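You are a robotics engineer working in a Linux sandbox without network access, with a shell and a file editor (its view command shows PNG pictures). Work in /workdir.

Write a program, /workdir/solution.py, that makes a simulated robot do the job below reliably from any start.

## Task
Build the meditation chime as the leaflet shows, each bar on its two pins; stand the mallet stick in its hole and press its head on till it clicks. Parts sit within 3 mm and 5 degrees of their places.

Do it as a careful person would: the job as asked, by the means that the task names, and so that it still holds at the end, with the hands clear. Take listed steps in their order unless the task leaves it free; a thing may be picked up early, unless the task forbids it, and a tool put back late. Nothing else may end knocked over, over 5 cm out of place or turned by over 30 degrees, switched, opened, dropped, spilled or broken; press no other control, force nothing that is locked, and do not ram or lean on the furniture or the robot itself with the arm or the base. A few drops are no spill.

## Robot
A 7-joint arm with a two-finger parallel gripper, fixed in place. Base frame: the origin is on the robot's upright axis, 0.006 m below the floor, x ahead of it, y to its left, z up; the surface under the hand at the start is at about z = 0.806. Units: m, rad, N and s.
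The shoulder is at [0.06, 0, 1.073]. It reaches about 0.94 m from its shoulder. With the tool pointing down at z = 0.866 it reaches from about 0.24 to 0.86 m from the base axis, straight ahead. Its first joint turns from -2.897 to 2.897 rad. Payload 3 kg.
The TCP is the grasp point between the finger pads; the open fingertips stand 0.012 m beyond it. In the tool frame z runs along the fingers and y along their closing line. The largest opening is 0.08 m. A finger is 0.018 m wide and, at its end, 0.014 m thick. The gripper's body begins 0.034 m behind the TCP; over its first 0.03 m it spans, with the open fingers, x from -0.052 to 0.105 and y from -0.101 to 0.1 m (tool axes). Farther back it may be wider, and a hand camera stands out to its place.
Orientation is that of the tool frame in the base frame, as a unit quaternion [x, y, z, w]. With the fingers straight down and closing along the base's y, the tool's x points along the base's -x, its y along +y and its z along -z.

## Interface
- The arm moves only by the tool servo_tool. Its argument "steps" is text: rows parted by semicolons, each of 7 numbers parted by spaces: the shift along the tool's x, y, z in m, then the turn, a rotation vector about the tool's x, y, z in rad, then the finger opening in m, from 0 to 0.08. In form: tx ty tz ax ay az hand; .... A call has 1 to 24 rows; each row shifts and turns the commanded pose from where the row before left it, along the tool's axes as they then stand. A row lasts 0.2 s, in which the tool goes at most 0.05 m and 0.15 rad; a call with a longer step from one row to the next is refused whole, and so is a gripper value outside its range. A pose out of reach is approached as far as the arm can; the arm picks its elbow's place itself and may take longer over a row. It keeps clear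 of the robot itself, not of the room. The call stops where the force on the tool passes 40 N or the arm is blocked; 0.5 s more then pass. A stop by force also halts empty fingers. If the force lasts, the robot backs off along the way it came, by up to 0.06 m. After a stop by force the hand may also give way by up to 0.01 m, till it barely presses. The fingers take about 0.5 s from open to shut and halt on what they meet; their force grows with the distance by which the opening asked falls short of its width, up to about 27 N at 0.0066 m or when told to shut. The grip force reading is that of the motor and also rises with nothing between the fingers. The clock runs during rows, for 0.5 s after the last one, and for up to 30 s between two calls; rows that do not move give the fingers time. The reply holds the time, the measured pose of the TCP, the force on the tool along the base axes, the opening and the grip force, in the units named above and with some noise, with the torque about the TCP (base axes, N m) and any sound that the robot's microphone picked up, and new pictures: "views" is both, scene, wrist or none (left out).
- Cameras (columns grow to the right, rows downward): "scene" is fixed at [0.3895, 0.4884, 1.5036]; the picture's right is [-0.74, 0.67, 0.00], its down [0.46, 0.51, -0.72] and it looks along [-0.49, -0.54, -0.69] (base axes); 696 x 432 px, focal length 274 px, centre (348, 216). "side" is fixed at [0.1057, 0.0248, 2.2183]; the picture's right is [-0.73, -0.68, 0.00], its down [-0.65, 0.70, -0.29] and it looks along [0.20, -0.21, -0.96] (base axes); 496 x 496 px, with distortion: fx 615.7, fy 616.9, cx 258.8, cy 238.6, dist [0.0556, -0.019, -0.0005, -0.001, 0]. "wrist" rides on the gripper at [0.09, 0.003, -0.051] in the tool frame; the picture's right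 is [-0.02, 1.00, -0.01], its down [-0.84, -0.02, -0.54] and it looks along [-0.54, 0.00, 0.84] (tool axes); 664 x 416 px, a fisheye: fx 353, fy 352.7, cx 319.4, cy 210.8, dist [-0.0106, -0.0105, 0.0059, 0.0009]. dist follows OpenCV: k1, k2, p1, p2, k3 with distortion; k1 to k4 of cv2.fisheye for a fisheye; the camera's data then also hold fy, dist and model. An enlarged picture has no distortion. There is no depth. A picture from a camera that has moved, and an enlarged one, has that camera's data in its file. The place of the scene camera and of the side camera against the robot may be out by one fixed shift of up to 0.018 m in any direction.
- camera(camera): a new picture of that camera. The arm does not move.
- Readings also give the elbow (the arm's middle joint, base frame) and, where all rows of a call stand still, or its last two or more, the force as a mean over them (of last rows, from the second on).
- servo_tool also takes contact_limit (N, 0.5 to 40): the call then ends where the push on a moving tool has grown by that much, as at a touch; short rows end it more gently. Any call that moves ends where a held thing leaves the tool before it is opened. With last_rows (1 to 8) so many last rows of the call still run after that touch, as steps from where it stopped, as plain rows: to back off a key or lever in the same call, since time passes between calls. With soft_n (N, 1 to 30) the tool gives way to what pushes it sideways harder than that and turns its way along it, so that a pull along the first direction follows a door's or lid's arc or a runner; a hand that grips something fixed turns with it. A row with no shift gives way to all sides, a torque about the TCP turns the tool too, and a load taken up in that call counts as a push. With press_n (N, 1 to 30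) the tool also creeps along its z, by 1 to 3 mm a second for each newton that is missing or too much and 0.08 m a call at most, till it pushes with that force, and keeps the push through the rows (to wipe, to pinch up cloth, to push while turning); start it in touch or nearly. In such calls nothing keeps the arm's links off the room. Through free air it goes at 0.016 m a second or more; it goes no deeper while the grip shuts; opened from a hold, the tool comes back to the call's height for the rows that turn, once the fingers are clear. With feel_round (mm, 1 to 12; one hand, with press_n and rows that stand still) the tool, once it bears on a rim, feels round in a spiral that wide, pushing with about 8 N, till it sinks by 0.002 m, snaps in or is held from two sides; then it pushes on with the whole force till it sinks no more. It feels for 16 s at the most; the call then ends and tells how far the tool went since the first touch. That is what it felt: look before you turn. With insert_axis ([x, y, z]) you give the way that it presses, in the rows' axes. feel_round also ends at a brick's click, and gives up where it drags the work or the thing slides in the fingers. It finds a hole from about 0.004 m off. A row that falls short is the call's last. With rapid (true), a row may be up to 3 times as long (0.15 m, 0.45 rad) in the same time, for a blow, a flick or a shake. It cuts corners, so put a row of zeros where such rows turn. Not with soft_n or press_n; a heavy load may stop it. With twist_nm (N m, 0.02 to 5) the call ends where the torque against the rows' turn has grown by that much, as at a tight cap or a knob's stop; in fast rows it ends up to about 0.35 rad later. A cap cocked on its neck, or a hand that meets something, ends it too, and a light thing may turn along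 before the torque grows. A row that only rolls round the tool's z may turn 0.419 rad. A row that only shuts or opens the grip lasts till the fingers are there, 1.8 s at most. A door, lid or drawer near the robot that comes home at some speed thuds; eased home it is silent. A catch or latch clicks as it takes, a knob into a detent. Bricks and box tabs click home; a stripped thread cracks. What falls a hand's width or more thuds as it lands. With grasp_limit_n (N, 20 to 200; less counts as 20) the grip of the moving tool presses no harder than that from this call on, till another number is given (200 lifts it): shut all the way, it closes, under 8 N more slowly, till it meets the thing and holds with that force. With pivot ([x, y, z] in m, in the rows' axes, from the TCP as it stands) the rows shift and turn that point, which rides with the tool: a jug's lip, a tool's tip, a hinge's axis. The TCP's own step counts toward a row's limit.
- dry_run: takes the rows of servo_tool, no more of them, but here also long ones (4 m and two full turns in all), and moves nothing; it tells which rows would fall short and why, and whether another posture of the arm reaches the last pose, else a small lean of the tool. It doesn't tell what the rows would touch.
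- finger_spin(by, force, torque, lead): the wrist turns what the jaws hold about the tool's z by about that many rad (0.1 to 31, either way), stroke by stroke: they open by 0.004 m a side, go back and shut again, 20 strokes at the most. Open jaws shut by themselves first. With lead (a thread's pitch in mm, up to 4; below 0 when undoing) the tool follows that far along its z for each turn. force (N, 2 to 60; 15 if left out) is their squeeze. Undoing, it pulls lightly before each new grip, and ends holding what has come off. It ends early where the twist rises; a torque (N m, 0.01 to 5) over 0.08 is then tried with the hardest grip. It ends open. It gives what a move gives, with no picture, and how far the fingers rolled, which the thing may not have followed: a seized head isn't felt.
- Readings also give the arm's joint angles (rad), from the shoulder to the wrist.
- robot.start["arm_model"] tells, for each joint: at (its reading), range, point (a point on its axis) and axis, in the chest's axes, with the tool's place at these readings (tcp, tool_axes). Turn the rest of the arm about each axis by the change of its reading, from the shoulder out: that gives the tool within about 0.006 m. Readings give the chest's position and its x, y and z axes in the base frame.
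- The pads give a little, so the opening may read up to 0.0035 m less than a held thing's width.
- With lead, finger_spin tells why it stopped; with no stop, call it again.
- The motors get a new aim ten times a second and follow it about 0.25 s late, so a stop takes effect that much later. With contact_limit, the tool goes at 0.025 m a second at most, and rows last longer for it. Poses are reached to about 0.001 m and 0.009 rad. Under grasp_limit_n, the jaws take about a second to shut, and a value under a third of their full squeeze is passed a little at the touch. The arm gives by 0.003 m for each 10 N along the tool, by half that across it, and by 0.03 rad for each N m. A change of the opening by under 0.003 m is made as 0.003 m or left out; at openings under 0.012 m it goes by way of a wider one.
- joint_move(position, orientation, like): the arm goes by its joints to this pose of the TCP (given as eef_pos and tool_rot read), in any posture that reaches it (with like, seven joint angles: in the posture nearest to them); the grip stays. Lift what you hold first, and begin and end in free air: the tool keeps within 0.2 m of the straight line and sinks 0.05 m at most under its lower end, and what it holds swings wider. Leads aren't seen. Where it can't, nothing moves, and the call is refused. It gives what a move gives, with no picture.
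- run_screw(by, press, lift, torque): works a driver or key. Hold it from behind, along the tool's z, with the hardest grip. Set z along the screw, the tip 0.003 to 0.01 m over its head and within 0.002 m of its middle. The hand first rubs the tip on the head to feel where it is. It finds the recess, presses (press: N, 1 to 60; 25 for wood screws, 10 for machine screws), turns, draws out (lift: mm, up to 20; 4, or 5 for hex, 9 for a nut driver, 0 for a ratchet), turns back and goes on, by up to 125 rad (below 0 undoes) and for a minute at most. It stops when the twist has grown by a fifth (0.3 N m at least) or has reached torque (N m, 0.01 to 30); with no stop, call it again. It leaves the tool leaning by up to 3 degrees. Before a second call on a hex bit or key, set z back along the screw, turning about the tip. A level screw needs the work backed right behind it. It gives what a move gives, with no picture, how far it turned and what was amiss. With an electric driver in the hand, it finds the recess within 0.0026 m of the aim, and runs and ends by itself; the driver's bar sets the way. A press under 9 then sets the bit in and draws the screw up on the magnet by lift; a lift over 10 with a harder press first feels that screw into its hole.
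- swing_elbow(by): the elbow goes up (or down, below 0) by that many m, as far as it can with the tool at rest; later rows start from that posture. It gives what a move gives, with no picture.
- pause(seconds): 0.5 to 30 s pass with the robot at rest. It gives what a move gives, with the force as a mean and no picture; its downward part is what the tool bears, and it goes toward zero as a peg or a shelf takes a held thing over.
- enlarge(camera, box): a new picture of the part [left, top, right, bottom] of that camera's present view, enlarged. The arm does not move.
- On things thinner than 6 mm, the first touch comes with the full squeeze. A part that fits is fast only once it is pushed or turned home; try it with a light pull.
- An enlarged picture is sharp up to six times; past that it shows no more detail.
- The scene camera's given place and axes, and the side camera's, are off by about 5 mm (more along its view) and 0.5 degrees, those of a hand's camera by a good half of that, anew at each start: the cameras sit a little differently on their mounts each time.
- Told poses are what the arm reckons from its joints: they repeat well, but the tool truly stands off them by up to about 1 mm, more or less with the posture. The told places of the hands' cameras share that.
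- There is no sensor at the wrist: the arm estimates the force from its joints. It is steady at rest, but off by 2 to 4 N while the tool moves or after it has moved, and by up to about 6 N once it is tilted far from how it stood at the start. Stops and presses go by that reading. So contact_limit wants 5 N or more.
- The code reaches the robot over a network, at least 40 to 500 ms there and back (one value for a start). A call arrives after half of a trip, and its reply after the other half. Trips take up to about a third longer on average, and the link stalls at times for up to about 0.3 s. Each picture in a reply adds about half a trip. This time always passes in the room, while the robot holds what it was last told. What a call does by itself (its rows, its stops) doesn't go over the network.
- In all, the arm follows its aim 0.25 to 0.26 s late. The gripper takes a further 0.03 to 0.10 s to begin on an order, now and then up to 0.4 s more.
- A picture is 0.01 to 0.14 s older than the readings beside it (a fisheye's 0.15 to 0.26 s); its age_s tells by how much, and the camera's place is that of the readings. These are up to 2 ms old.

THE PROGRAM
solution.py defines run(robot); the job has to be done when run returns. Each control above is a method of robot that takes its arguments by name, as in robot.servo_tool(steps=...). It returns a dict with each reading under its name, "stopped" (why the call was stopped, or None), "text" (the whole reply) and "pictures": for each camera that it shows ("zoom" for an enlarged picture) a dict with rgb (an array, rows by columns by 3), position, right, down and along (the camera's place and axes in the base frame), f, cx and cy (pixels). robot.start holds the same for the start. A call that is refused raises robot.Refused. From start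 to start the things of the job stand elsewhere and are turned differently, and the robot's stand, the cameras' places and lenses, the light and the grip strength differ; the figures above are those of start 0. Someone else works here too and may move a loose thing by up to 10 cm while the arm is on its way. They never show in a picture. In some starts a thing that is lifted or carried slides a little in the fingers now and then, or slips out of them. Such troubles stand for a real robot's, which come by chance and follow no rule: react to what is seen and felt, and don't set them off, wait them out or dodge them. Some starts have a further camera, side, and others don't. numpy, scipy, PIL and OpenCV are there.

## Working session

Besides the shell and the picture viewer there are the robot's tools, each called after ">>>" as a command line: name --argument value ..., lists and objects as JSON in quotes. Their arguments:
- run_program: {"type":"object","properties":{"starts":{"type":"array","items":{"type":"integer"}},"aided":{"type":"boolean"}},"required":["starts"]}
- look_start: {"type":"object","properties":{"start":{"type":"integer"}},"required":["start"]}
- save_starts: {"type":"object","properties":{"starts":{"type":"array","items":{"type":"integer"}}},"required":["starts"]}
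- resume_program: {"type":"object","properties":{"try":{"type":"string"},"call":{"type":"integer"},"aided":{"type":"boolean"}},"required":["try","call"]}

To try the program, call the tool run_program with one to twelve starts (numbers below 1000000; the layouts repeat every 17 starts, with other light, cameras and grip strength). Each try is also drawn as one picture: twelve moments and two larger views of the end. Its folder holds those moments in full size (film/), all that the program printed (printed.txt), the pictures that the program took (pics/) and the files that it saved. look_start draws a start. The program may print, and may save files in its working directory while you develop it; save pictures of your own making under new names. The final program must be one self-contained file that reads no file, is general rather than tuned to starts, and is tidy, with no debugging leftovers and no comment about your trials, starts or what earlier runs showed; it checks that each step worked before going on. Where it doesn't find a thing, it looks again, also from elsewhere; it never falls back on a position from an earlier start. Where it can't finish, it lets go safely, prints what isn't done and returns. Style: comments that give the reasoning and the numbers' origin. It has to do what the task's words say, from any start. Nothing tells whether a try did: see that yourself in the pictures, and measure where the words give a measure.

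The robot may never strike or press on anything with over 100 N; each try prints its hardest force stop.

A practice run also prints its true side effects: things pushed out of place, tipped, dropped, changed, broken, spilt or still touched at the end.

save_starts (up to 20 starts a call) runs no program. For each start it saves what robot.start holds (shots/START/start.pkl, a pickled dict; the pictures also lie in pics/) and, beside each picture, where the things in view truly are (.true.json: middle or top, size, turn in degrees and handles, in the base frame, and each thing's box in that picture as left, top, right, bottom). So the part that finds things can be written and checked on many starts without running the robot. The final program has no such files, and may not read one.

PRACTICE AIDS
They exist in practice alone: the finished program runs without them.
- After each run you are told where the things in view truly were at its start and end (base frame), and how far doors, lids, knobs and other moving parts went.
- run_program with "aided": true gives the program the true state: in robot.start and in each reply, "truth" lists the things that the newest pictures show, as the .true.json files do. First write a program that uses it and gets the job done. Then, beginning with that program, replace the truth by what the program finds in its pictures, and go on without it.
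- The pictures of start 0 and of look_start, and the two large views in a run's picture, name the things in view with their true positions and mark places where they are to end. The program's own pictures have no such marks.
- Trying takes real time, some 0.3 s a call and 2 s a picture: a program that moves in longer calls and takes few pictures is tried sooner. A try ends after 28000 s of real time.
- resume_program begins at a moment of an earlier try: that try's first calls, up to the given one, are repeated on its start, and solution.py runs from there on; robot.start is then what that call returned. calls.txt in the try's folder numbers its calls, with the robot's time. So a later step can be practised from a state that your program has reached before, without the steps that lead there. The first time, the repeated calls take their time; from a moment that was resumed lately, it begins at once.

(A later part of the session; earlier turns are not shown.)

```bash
                self.track_load()
                note("head press", force, self.off_seat(part)[0] * 1000, self.arm.force, self.arm.sounds)  #dev

    def has_clicked(self):
        return "snap" in self.arm.sounds or "click" in self.arm.sounds

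    def is_on(self, part, above=0.0):
        """Whether the held part has gone over its pegs or into its hole, rather than onto their ends or rim."""
        shift, angle = self.off_seat(part)
        note("is on?", shift * 1000, above * 1000, angle * 57.3)  #dev
        if part.turns:
            # Caught on the point of one pin, a bar is at least 3 degrees out.
            return np.linalg.norm(shift - UP * above) < 2.5 * MM and abs(part.pose[2, 0]) < np.radians(2)
        return shift[2] < 9.5 * MM and np.linalg.norm(shift[:2]) < 6 * MM and angle < np.radians(8)

    def let_go(self, opening):
        self.held = None
        self.arm.grip(opening)
        at = self.arm.aim
        self.move(withdrawn(at, 0.02), withdrawn(at, 0.035), step=0.015)
        self.arm.opening = WIDE
        self.move(self.arm.drawn_in(withdrawn(at, 0.1)))

    def lay_down(self):
        """Set the load down where the bridges lay, as nearly upright as the hand can turn it there."""
        part, opening = self.held, self.arm.gap + 16 * MM
        planner, options = Planner(self, part), []
        clearings = list(self.clearings.values())
        clearings.insert(0, pose(np.mean(clearings, axis=0)[:3, 3], clearings[0][:3, :3]))
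        for clearing, spin in itertools.product(clearings, self.spins(2 if part in self.bridges else 8)):
            polar = self.arm.to_polar(clearing @ spin @ inverse(self.in_hand))
            upright = np.linalg.norm(polar[4:])
            for lean in np.unique(np.minimum(upright, (0, 0.2, 0.3, 0.4, 0.5, 0.6, 0.8))):
                tool = self.arm.from_polar(np.r_[polar[:4], unit(polar[4:]) * lean])
                part.pose = tool @ self.in_hand
                tool = pose(clearing[:3, 3] - (*part.middle[:2], part.bottom)) @ tool
                cost = planner.cost(tool, opening) + 3 * planner.rubbing(tool @ self.in_hand) - 100 * lean
                options.append((cost + 50 * np.linalg.norm((clearing - clearings[0])[:3, 3]), tool))
        self.goal = min(options, key=lambda option: option[0])[1]
        note("lay down", min(o[0] for o in options), (self.goal @ self.in_hand)[2, :3] * 10)  #dev
        self.travel(raised(self.goal, 0.025))
        self.move(raised(self.goal, -MM), step=0.003, contact_limit=TOUCH)
        self.let_go(opening)

    # -- checking --

    def is_seated(self, part, views):
        """Judge by these views or, if they leave doubt, by closer ones from two sides."""
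        expected = part.pose
        if part.turns and self.refit(part, views) > 0.85 and self.on_seat(part):
            return True
        part.pose = expected
        views = self.views_round(part)
        if part is self.stick:
            self.stick_views = views
        hung_up = [raised(at, self.overlap(part) / 2) for at in self.leanings(part)[:8]]
        self.confirm(part, views, slack=(5, 5, 8, 50, 50, 50), reach=5,
                     starts=[raised(expected, self.overlap(part)), *hung_up])
        return self.on_seat(part)

    def push_home(self, part):
        """Ease a part that hangs on its pegs down with the shut fingertips; the head wants a firm push."""
        planner = Planner(self, part)
        yaws = heading(part.pose[:3, 0]) + np.arange(0, 6, np.pi if part.turns else np.pi / 4)
        touch = min((by_fingertips(part.top, yaw) for yaw in yaws), key=lambda tool: planner.cost(tool, 0))
        way = (self.seat(part)[:3, 3] - part.place) * (1, 1, 0)
        self.slide(touch, way * bool(part.turns), 30 if part is self.head else 10)
        part.pose = self.seat(part)

    # -- the whole --

    def install(self, part):
        """Work on one part, whatever happens to it on the way, till it is seen on its seat."""
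        note("=====", part.name)  #dev
        remedies = itertools.cycle([self.pick] if part is self.stick else [self.push_home, self.pick])
        for _ in range(MOST_STEPS):
            try:
                if self.base_moved:
                    self.seek_base()
                    self.base_moved, self.stick_views = False, []
                if part.pose is None:
                    self.seek(part)
                if self.held and not self.place(part):
                    self.lay_down()
                if not self.on_seat(part, mm=20, degrees=15):
                    self.pick(part)
                elif self.is_seated(part, [self.camera.view()]):
                    if part in self.bridges:
                        part.pose = self.seat(part)     # the dowels hold it closer than the camera measures
                    self.built.append(part)
                    return
                else:
                    next(remedies)(part)
            except (Setback, self.arm.robot.Refused) as setback:
                note("SETBACK", setback)  #dev
                if isinstance(setback, (Blocked, self.arm.robot.Refused)):
                    self.snags.append(self.goal)
                self.arm.move(self.arm.drawn_in(raised(self.arm.aim, 0.04)), step=0.015)
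        raise Setback(f"the {part.name} couldn't be fitted")

    def review(self, parts):
        """Look the chime over from two sides, and see again to any of these parts that doesn't sit right."""
        note("===== review")  #dev
        views = [self.camera.view() for turn in (-1.2, 1.2) if self.stand_over(self.base.place, 0.28, turn, 0)]
        fit(self.built, views, ON_THE_LEVEL, self.others(*self.built))
        doubtful = [part for part in parts if self.refit(part, views) < SEEN or not self.on_seat(part)]
        self.base_moved = len(doubtful) > len(parts) / 2
        for part in doubtful:
            self.built.remove(part)
            self.install(part)

    def build(self):
        self.survey()
        self.bridges.sort(key=lambda bridge: np.inf if bridge.pose is None else np.linalg.norm(bridge.place - self.base.place))
        for part in (*self.bridges, *self.bars, self.stick, self.head):
            self.install(part)
        self.review([*self.bars, self.stick, self.head])

    def withdraw(self):
        """Set down whatever is still held, and take the open hand well clear."""
        with contextlib.suppress(Setback, self.arm.robot.Refused):
            if self.held:
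                self.lay_down()
        with contextlib.suppress(Setback, self.arm.robot.Refused):
            self.arm.opening = 0 if self.held else WIDE
            height = max(0, self.level + 0.33 - self.arm.aim[2, 3])
            self.move(self.arm.drawn_in(raised(self.arm.aim, height)))


EOF
cat > src/90_run.py <<'EOF'
def run(robot):
    job = Job(robot)
    try:
        job.build()
        print("The chime is built, and the mallet stands in its hole with its head on.")
    except (Setback, robot.Refused) as setback:
        missing = [part.name for part in job.parts if part not in job.built]
        print(f"Stopped: {setback}. Not in place: {', '.join(missing) or 'nothing, but the last check is missing'}.")
    finally:
        job.withdraw()
EOF
sed -i 's/^import copy$/import contextlib\nimport copy/' src/00_head.py; ./build.sh; python3 -m pyflakes solution.py 2>&1 | head
cat > dev/t5.py <<'EOF'
exec(open('dev/w.py').read())
import re
for st in (1,3,5,6):
    j,V=world(f'010_start{st}'); at(j,V[23]); j.arm.aim=V[23].tool
    j.map_boards([(s,V[8+3*k:]) for k,s in enumerate(j.stations())]); j.bridges.sort(key=lambda b:np.linalg.norm(b.place-j.base.place)); print('#',st,len(j.boards))
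    for p in (*j.bridges,*j.bars,j.stick,j.head):
        t=time.time(); g,s=Planner(j,p).plan(j.grasps(p)); l=_LOG[-1].split(' ',3)[3]
        if float(l.split()[1])>3.5: print(p.name,l,f'{time.time()-t:.1f}s')
        p.pose=j.seat(p); j.built.append(p)
    del V
EOF
python3 dev/t5.py
```

```text
1750 solution.py
python3.13: No module named pyflakes
# 1 9446
bridge plan 8.51 8.50 [-0.0 0.6 -1.5] [0.0 -8.6 -56.6] 32.50 35.42 0.0s
orange bar plan 10.61 1.71 [-0.0 0.0 4.3] [0.0 0.0 -57.3] -29.80 35.09 DRAG [0.0 10.0 0.2] 0.5s
purple bar plan 4.79 4.45 [-0.1 0.2 7.1] [-0.0 -3.5 -57.2] 111.75 35.56 0.1s
head plan 6.14 4.00 [0.1 -0.4 4.0] [-1.5 5.5 -57.0] -10.13 45.53 0.2s
# 3 9684
bridge plan 22.02 16.75 [-33.0 0.6 0.1] [0.0 -8.6 -56.6] 35.27 33.73 0.5s
red bar plan 10.61 1.71 [-0.0 0.0 5.2] [-0.0 0.0 -57.3] 88.92 33.43 DRAG [-0.0 10.0 -0.5] 1.1s
green bar plan 6.92 5.74 [16.1 -0.0 4.9] [-0.0 0.0 -57.3] 98.35 33.43 0.1s
head plan 7.27 7.00 [0.8 0.1 4.3] [-11.3 -1.7 -56.2] 91.94 43.20 0.7s
# 5 9530
bridge plan 13.51 8.50 [0.0 0.7 -0.9] [0.0 -8.6 -56.6] 38.23 34.47 0.3s
head plan 138.27 23.00 [-1.4 -2.2 5.3] [19.6 31.3 -43.8] 123.68 36.22 0.4s
# 6 10119
bridge plan 6.05 1.71 [-0.0 0.0 -2.7] [0.0 0.0 -57.3] 24.23 31.64 0.0s
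bridge plan 29.70 8.50 [-0.0 0.6 0.2] [0.0 -8.6 -56.6] 30.05 33.85 0.5s
red bar plan 10.61 1.71 [0.0 0.1 6.0] [-0.0 0.0 -57.3] 83.83 33.55 DRAG [0.0 -10.0 0.7] 0.5s
purple bar plan 4.82 4.45 [-0.0 0.5 6.3] [-0.0 -3.5 -57.2] 109.91 33.98 0.0s
stick plan 4.50 3.53 [-0.4 -0.2 -14.0] [5.1 2.5 -57.0] -58.65 37.88 0.1s
head plan 7.30 7.00 [0.4 0.7 4.2] [-5.9 -9.7 -56.2] -45.68 43.37 0.6s
```

```bash
cd /workdir && wc -l src/* && cat build.sh
```

```text
   31 src/00_head.py
   48 src/10_geometry.py
  219 src/15_parts.py
  317 src/20_view.py
  187 src/40_arm.py
  339 src/50_bench.py
  158 src/60_grasp.py
  397 src/70_job.py
   10 src/90_run.py
 1706 total
#!/bin/bash
cd /workdir
if [ "$1" = final ]; then cat src/[0-9]*.py | grep -v '#dev$' > solution.py
else cat src/[0-9]*.py dev/hook.py > solution.py; fi
python3 -m py_compile solution.py && wc -l solution.py
```

```bash
cd /workdir && cat src/00_head* src/10_geometry* src/15_parts*
```

```text
"""Build the meditation chime: two bridges, eight bars, the mallet stick and its head.

Everything is measured with the hand camera. Each part is a small model of convex
solids. It is found by its outline on the bench and then fitted to the edges in the
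pictures: where it lies, once more in the fingers, and again on its seat. Views of the
base from several sides first give the kit's size and the error of the camera's mount.
"""
import collections
import contextlib
import copy
import functools
import itertools

import cv2
import numpy as np
from scipy import fft
from scipy.optimize import least_squares
from scipy.spatial import ConvexHull, cKDTree
from scipy.spatial.transform import Rotation

MM = 0.001
UP = np.array([0.0, 0.0, 1.0])

# From the robot's description.
WIDE = 0.08            # largest opening
MAX_ROWS = 24          # rows in one servo_tool call
FINGERTIP = 0.012      # fingertips beyond the TCP
TOUCH = 8              # N that count as a touch; the force reading errs by up to 4 N
BENCH_GUESS = 0.80     # only where the first search looks; the true height is measured


# ---------------------------------------------------------------------------
# Poses (4 x 4 matrices)
# ---------------------------------------------------------------------------

def unit(v):
    return v / np.maximum(np.linalg.norm(v, axis=-1, keepdims=True), 1e-12)


def wrap(angle):
    return (angle + np.pi) % (2 * np.pi) - np.pi


def both_ways(*sizes):
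    return [0] + [sign * size for size in sizes for sign in (1, -1)]


def pose(shift=(0, 0, 0), turn=(0, 0, 0)):
    """A pose from its origin and a rotation vector or matrix."""
    result = np.eye(4)
    turn = np.asarray(turn, float)
    result[:3, :3] = turn if turn.ndim == 2 else cv2.Rodrigues(turn)[0]
    result[:3, 3] = shift
    return result


def inverse(frame):
    return pose(-frame[:3, 3] @ frame[:3, :3], frame[:3, :3].T)


def carry(frame, points):
    """Points given in a frame, expressed in that frame's parent."""
    return np.asarray(points) @ frame[:3, :3].T + frame[:3, 3]


def difference(start, end):
    """Shift and rotation vector from one pose to another, in the first one's axes."""
    step = inverse(start) @ end
    return np.r_[step[:3, 3], Rotation.from_matrix(step[:3, :3]).as_rotvec()]


def heading(v):
    return np.arctan2(v[1], v[0])


def raised(frame, height):
    return pose(UP * height) @ frame


# ---------------------------------------------------------------------------
# Models. Lengths are in mm, measured in enlarged pictures of the kit and scaled to a
# pin pitch of 34 mm. All parts of a kit share one size factor, found anew in each run.
# ---------------------------------------------------------------------------

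PITCH = 34.0
FIRST_PIN = -132.3                          # along the base, from its middle
DOWELS = ((-115.3, 41.4), (88.7, 29.8))     # one bridge's pair; the other's is mirrored
STICK_HOLE, HOLE_DEPTH = 144.3, 24.3
BASE_HEIGHT, DOWEL_HEIGHT = 36.0, 12.4
BRIDGE_HEIGHT, FELT_HEIGHT, PIN_HEIGHT = 17.7, 2.0, 16.2
BAR_THICKNESS = 7.9
STICK_LENGTH, SHAFT_RADIUS, SLEEVE_LENGTH, SLEEVE_RADIUS = 149.7, 4.03, 54.3, 5.5
HOLDER_HEIGHT = 19.5                        # the ring that the stick may stand in
HEAD_RADIUS, HEAD_FLAT = 14.0, 10.3         # the flat with the socket, below the centre
SOCKET_DEPTH = 13.0
BOARD_HEIGHT, RAIL_HEIGHT = 8.0, 17.0       # what the loose parts lie on, over the bench

# The leaflet's order, longest bar first. A paint is a hue, its play (both in degrees)
# and a least saturation; it only guides the search, the length tells the bars apart.
BAR_PAINTS = {"red": (2, 16, 0.4), "orange": (27, 12, 0.62), "yellow": (52, 12, 0.6),
              "green": (120, 35, 0.3), "teal": (182, 24, 0.3), "blue": (228, 22, 0.35),
              "purple": (283, 28, 0.3), "white": "white"}
HEAD_PAINT = (345, 26, 0.25)


class Part:
    """A rigid thing: convex solids, and flat outlines (marks) that face along its z."""

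    def __init__(self, name, solids, marks=(), paint=None, turns=2):
        self.name, self.paint = name, paint
        self.turns = turns      # in how many turns about its z it looks alike; 0: in all
        self.drawing = ([np.vstack(solid) for solid in solids], [np.array(m, float) for m in marks])
        self.tint = np.eye(3)   # how contrasts in red, green and blue count for its edges
        self.core = (1, 1, 1)   # takes a point of a round part's skin to its axis or centre
        self.hem = -np.inf      # the outline below this height isn't used
        self.pose = None
        self.resize(1.0)

    def resize(self, size):
        self.solids, self.marks = ([p * size * MM for p in shapes] for shapes in self.drawing)
        self.planes = [np.unique(ConvexHull(s).equations.round(7), axis=0) for s in self.solids]
        self.corners = np.vstack(self.solids)
        body = self.solids[0] if self.turns else self.corners
        self.centre, self.extent = (body.min(axis=0) + body.max(axis=0)) / 2, np.ptp(body, axis=0)

    @property
    def place(self):
        return self.pose[:3, 3]

    @property
    def middle(self):
        return carry(self.pose, self.centre)

    @property
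    def top(self):
        """The point over its middle that is level with the highest edge there."""
        return self.middle + UP * (abs(self.pose[2, 1:3]) @ self.extent[1:] / 2)

    @property
    def bottom(self):
        return carry(self.pose, self.corners)[:, 2].min()

    def turned(self, turn):
        """Its pose after a turn about its middle."""
        return self.pose @ pose(self.centre, turn) @ pose(-self.centre)

    def distance(self, points, at=None):
        """How far the points are outside the part at least, here or at another pose; negative inside."""
        local = carry(inverse(self.pose if at is None else at), points)
        result = np.maximum(local - self.corners.max(axis=0), self.corners.min(axis=0) - local).max(axis=1)
        near = result < 25 * MM
        result[near] = np.min([(local[near] @ p[:, :3].T + p[:, 3]).max(axis=1) for p in self.planes], axis=0)
        return result

    def hides(self, points, eye):
        """Which of the points lie behind the part, seen from the eye."""
        points, eye = carry(inverse(self.pose), points), carry(inverse(self.pose), eye)
        rays = unit(points - eye)
        hidden = np.zeros(len(points), bool)
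        for solid, planes in zip(self.solids, self.planes):
            middle = solid.mean(axis=0)
            passes = np.linalg.norm(np.cross(rays, middle - eye), axis=1)
            near = np.flatnonzero(passes < np.linalg.norm(solid - middle, axis=1).max())
            # Shrunk by 0.05 mm, a solid doesn't hide its own outline.
            outside = points[near] @ planes[:, :3].T + planes[:, 3] + 0.05 * MM
            slope = (eye - points[near]) @ planes[:, :3].T + 1e-15
            crossing = -outside / slope
            enters = np.where(slope < 0, crossing, 0).max(axis=1, initial=0)
            hidden[near] |= enters < np.where(slope > 0, crossing, 1).min(axis=1, initial=1)
        return hidden

    def outline(self, eye):
        """Points and tangents along the silhouettes and marks, and each point's shape number."""
        eye = carry(inverse(self.pose), eye)
        loops = [mark for mark in self.marks if eye[2] > mark[0, 2]]
        for solid in self.solids:
            sight = unit(solid.mean(axis=0) - eye)
            across = np.linalg.svd(sight[None])[2][1]
            across = np.array([across, np.cross(sight, across)])
            flat = (solid - eye) @ across.T / ((solid - eye) @ sight)[:, None]
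            loops.append(solid[cv2.convexHull(np.float32(flat * 1000), returnPoints=False).ravel()])
        points, tangents, shapes = [], [], []
        for number, loop in enumerate(loops):
            sides = np.roll(loop, -1, axis=0) - loop
            lengths = np.linalg.norm(np.cross(sides, unit(loop - eye)), axis=1)
            ends = np.cumsum(lengths)
            # The limits keep a small hole from being outvoted by a long edge.
            count = int(np.clip(ends[-1] / (1.2 * MM), 24, 140))
            along = (np.arange(count) + 0.5) * ends[-1] / count
            side = np.searchsorted(ends, along)
            points.append(loop[side] + sides[side] * (1 - (ends[side] - along) / lengths[side])[:, None])
            tangents.append(unit(sides[side]))
            shapes.append(np.full(count, number))
        return (carry(self.pose, np.vstack(points)), np.vstack(tangents) @ self.pose[:3, :3].T,
                np.concatenate(shapes))

    def skin(self):
        """Points over the part's surface, some 3 mm apart, for clearance checks."""
        points = []
        for solid in self.solids:
            if len(solid) == 8:
                low, high = solid.min(axis=0), solid.max(axis=0)
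                grid = np.stack(np.meshgrid(*(np.linspace(a, b, int((b - a) / (3 * MM)) + 2)
                                              for a, b in zip(low, high))), -1).reshape(-1, 3)
                points.append(grid[np.any((grid == low) | (grid == high), axis=1)])
            else:
                rings = solid[::2].reshape(-1, 12, 3)
                for lower, upper in zip(rings, rings[1:]):
                    points.extend(np.linspace(lower, upper, int((upper - lower)[0, 2] / (3 * MM)) + 2))
        return carry(self.pose, np.vstack(points))


def ring(x, y, z, radius):
    angles = np.arange(24) * np.pi / 12
    return np.column_stack([x + radius * np.cos(angles), y + radius * np.sin(angles), np.full(24, z)])


def rod(x, y, *levels):
    """A round solid from (height, radius) pairs."""
    return [ring(x, y, z, radius) for z, radius in levels]


def plate(x0, x1, y0, y1, z):
    return np.array([(x0, y0, z), (x1, y0, z), (x1, y1, z), (x0, y1, z)], float)


def block(length, width, height):
    """Top and bottom of a box whose top's middle is the origin."""
    return [plate(-length / 2, length / 2, -width / 2, width / 2, z) for z in (0, -height)]


def make_base():
    body = block(329, 123.1, 34)
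    dowels = [rod(x, side * y, (0, 3), (5, 3), (10.6, 3), (DOWEL_HEIGHT, 1.95))
              for x, y in DOWELS for side in (-1, 1)]
    black_wedge = [(-133.5, -20, 0), (106.8, -8, 0), (106.8, 8, 0), (-133.5, 20, 0)]
    return Part("base", [body] + dowels, [black_wedge, ring(STICK_HOLE, 0, 0, 5.95)], turns=1)


def make_bridge():
    body = block(271.6, 18.05, BRIDGE_HEIGHT)
    # A bridge runs 3.3 degrees askew on the base, so its own pitch is a little longer.
    pitch = PITCH * 1.0016
    pins = (np.arange(8) - 3.5) * pitch
    solids = [body] + [rod(x, 0, (0, 6.8), (FELT_HEIGHT, 6.8)) for x in pins]
    solids += [rod(x, 0, (FELT_HEIGHT, 1.9), (8, 1.9), (14.7, 1.9), (PIN_HEIGHT, 0.95)) for x in pins]
    return Part("bridge", solids, [ring(side * 3 * pitch, 0, 0, 3.47) for side in (-1, 1)])


def make_bar(number, colour):
    length = 153.4 - 6.97 * number
    # The holes are at the nodes of the bar's first mode, 0.224 of its length from the ends.
    holes = [ring(side * 0.2765 * length, 0, 0, 3.03) for side in (-1, 1)]
    return Part(colour + " bar", [block(length, 20, BAR_THICKNESS)], holes, BAR_PAINTS[colour])


def make_stick():
    """The origin is the middle of the top end."""
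    foot, joint = -STICK_LENGTH, SLEEVE_LENGTH - STICK_LENGTH
    shaft = rod(0, 0, (joint, SHAFT_RADIUS), (joint / 2, SHAFT_RADIUS), (-1.9, SHAFT_RADIUS), (0, 2.85))
    sleeve = rod(0, 0, (foot, 4), (foot + 2, SLEEVE_RADIUS), (joint - 5, SLEEVE_RADIUS), (joint, SHAFT_RADIUS))
    stick = Part("stick", [shaft, sleeve], turns=0)
    stick.core = (0, 0, 1)
    stick.hem = (30 - STICK_LENGTH) * MM    # the foot is in its holder, or black on the dark base
    return stick


def make_head():
    """The origin is the ball's centre."""
    latitudes = np.linspace(-np.arcsin(HEAD_FLAT / HEAD_RADIUS), 1.5, 14)
    levels = zip(HEAD_RADIUS * np.sin(latitudes), HEAD_RADIUS * np.cos(latitudes))
    head = Part("head", [rod(0, 0, *levels)], paint=HEAD_PAINT, turns=0)
    head.core = (0, 0, 0)
    # The ball is as bright as the wood and ringed by its shadow: only its pinkness outlines it.
    pink = unit(np.array([1.0, -2.0, 1.0]))
    head.tint = 0.3 * np.eye(3) + 2 * np.outer(pink, pink)
    return head


def make_hand(opening, tool, fingers=True, body=True):
    """The gripper in the tool frame, from the description and from pictures of it."""
    solids = []
    for side in (-1, 1) * fingers:
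        def level(half_width, inner, outer, z):
            pad = opening / 2 / MM
            return plate(-half_width, half_width, side * (pad + inner), side * (pad + outer), z)
        solids += [[level(9, 0, 14.3, 12), level(9, 0, 14.3, -6)],
                   [level(10, 8, 15.5, -6), level(11, 11, 26, -23), level(11, 11, 26, -34)]]
    if body:
        solids += [[plate(-20, 20, -101, 101, -34), plate(-29, 29, -103, 103, -108)],
                   [plate(-53, -25, -50, 50, -46), plate(-53, -25, -50, 50, -84)],
                   [plate(76, 110, -17, 17, -48), plate(25, 110, -17, 17, -98)],
                   [plate(-48, 48, -90, 90, -108), plate(-70, 70, -90, 90, -260)]]
    hand = Part("hand", solids)
    hand.pose = tool
    return hand
```

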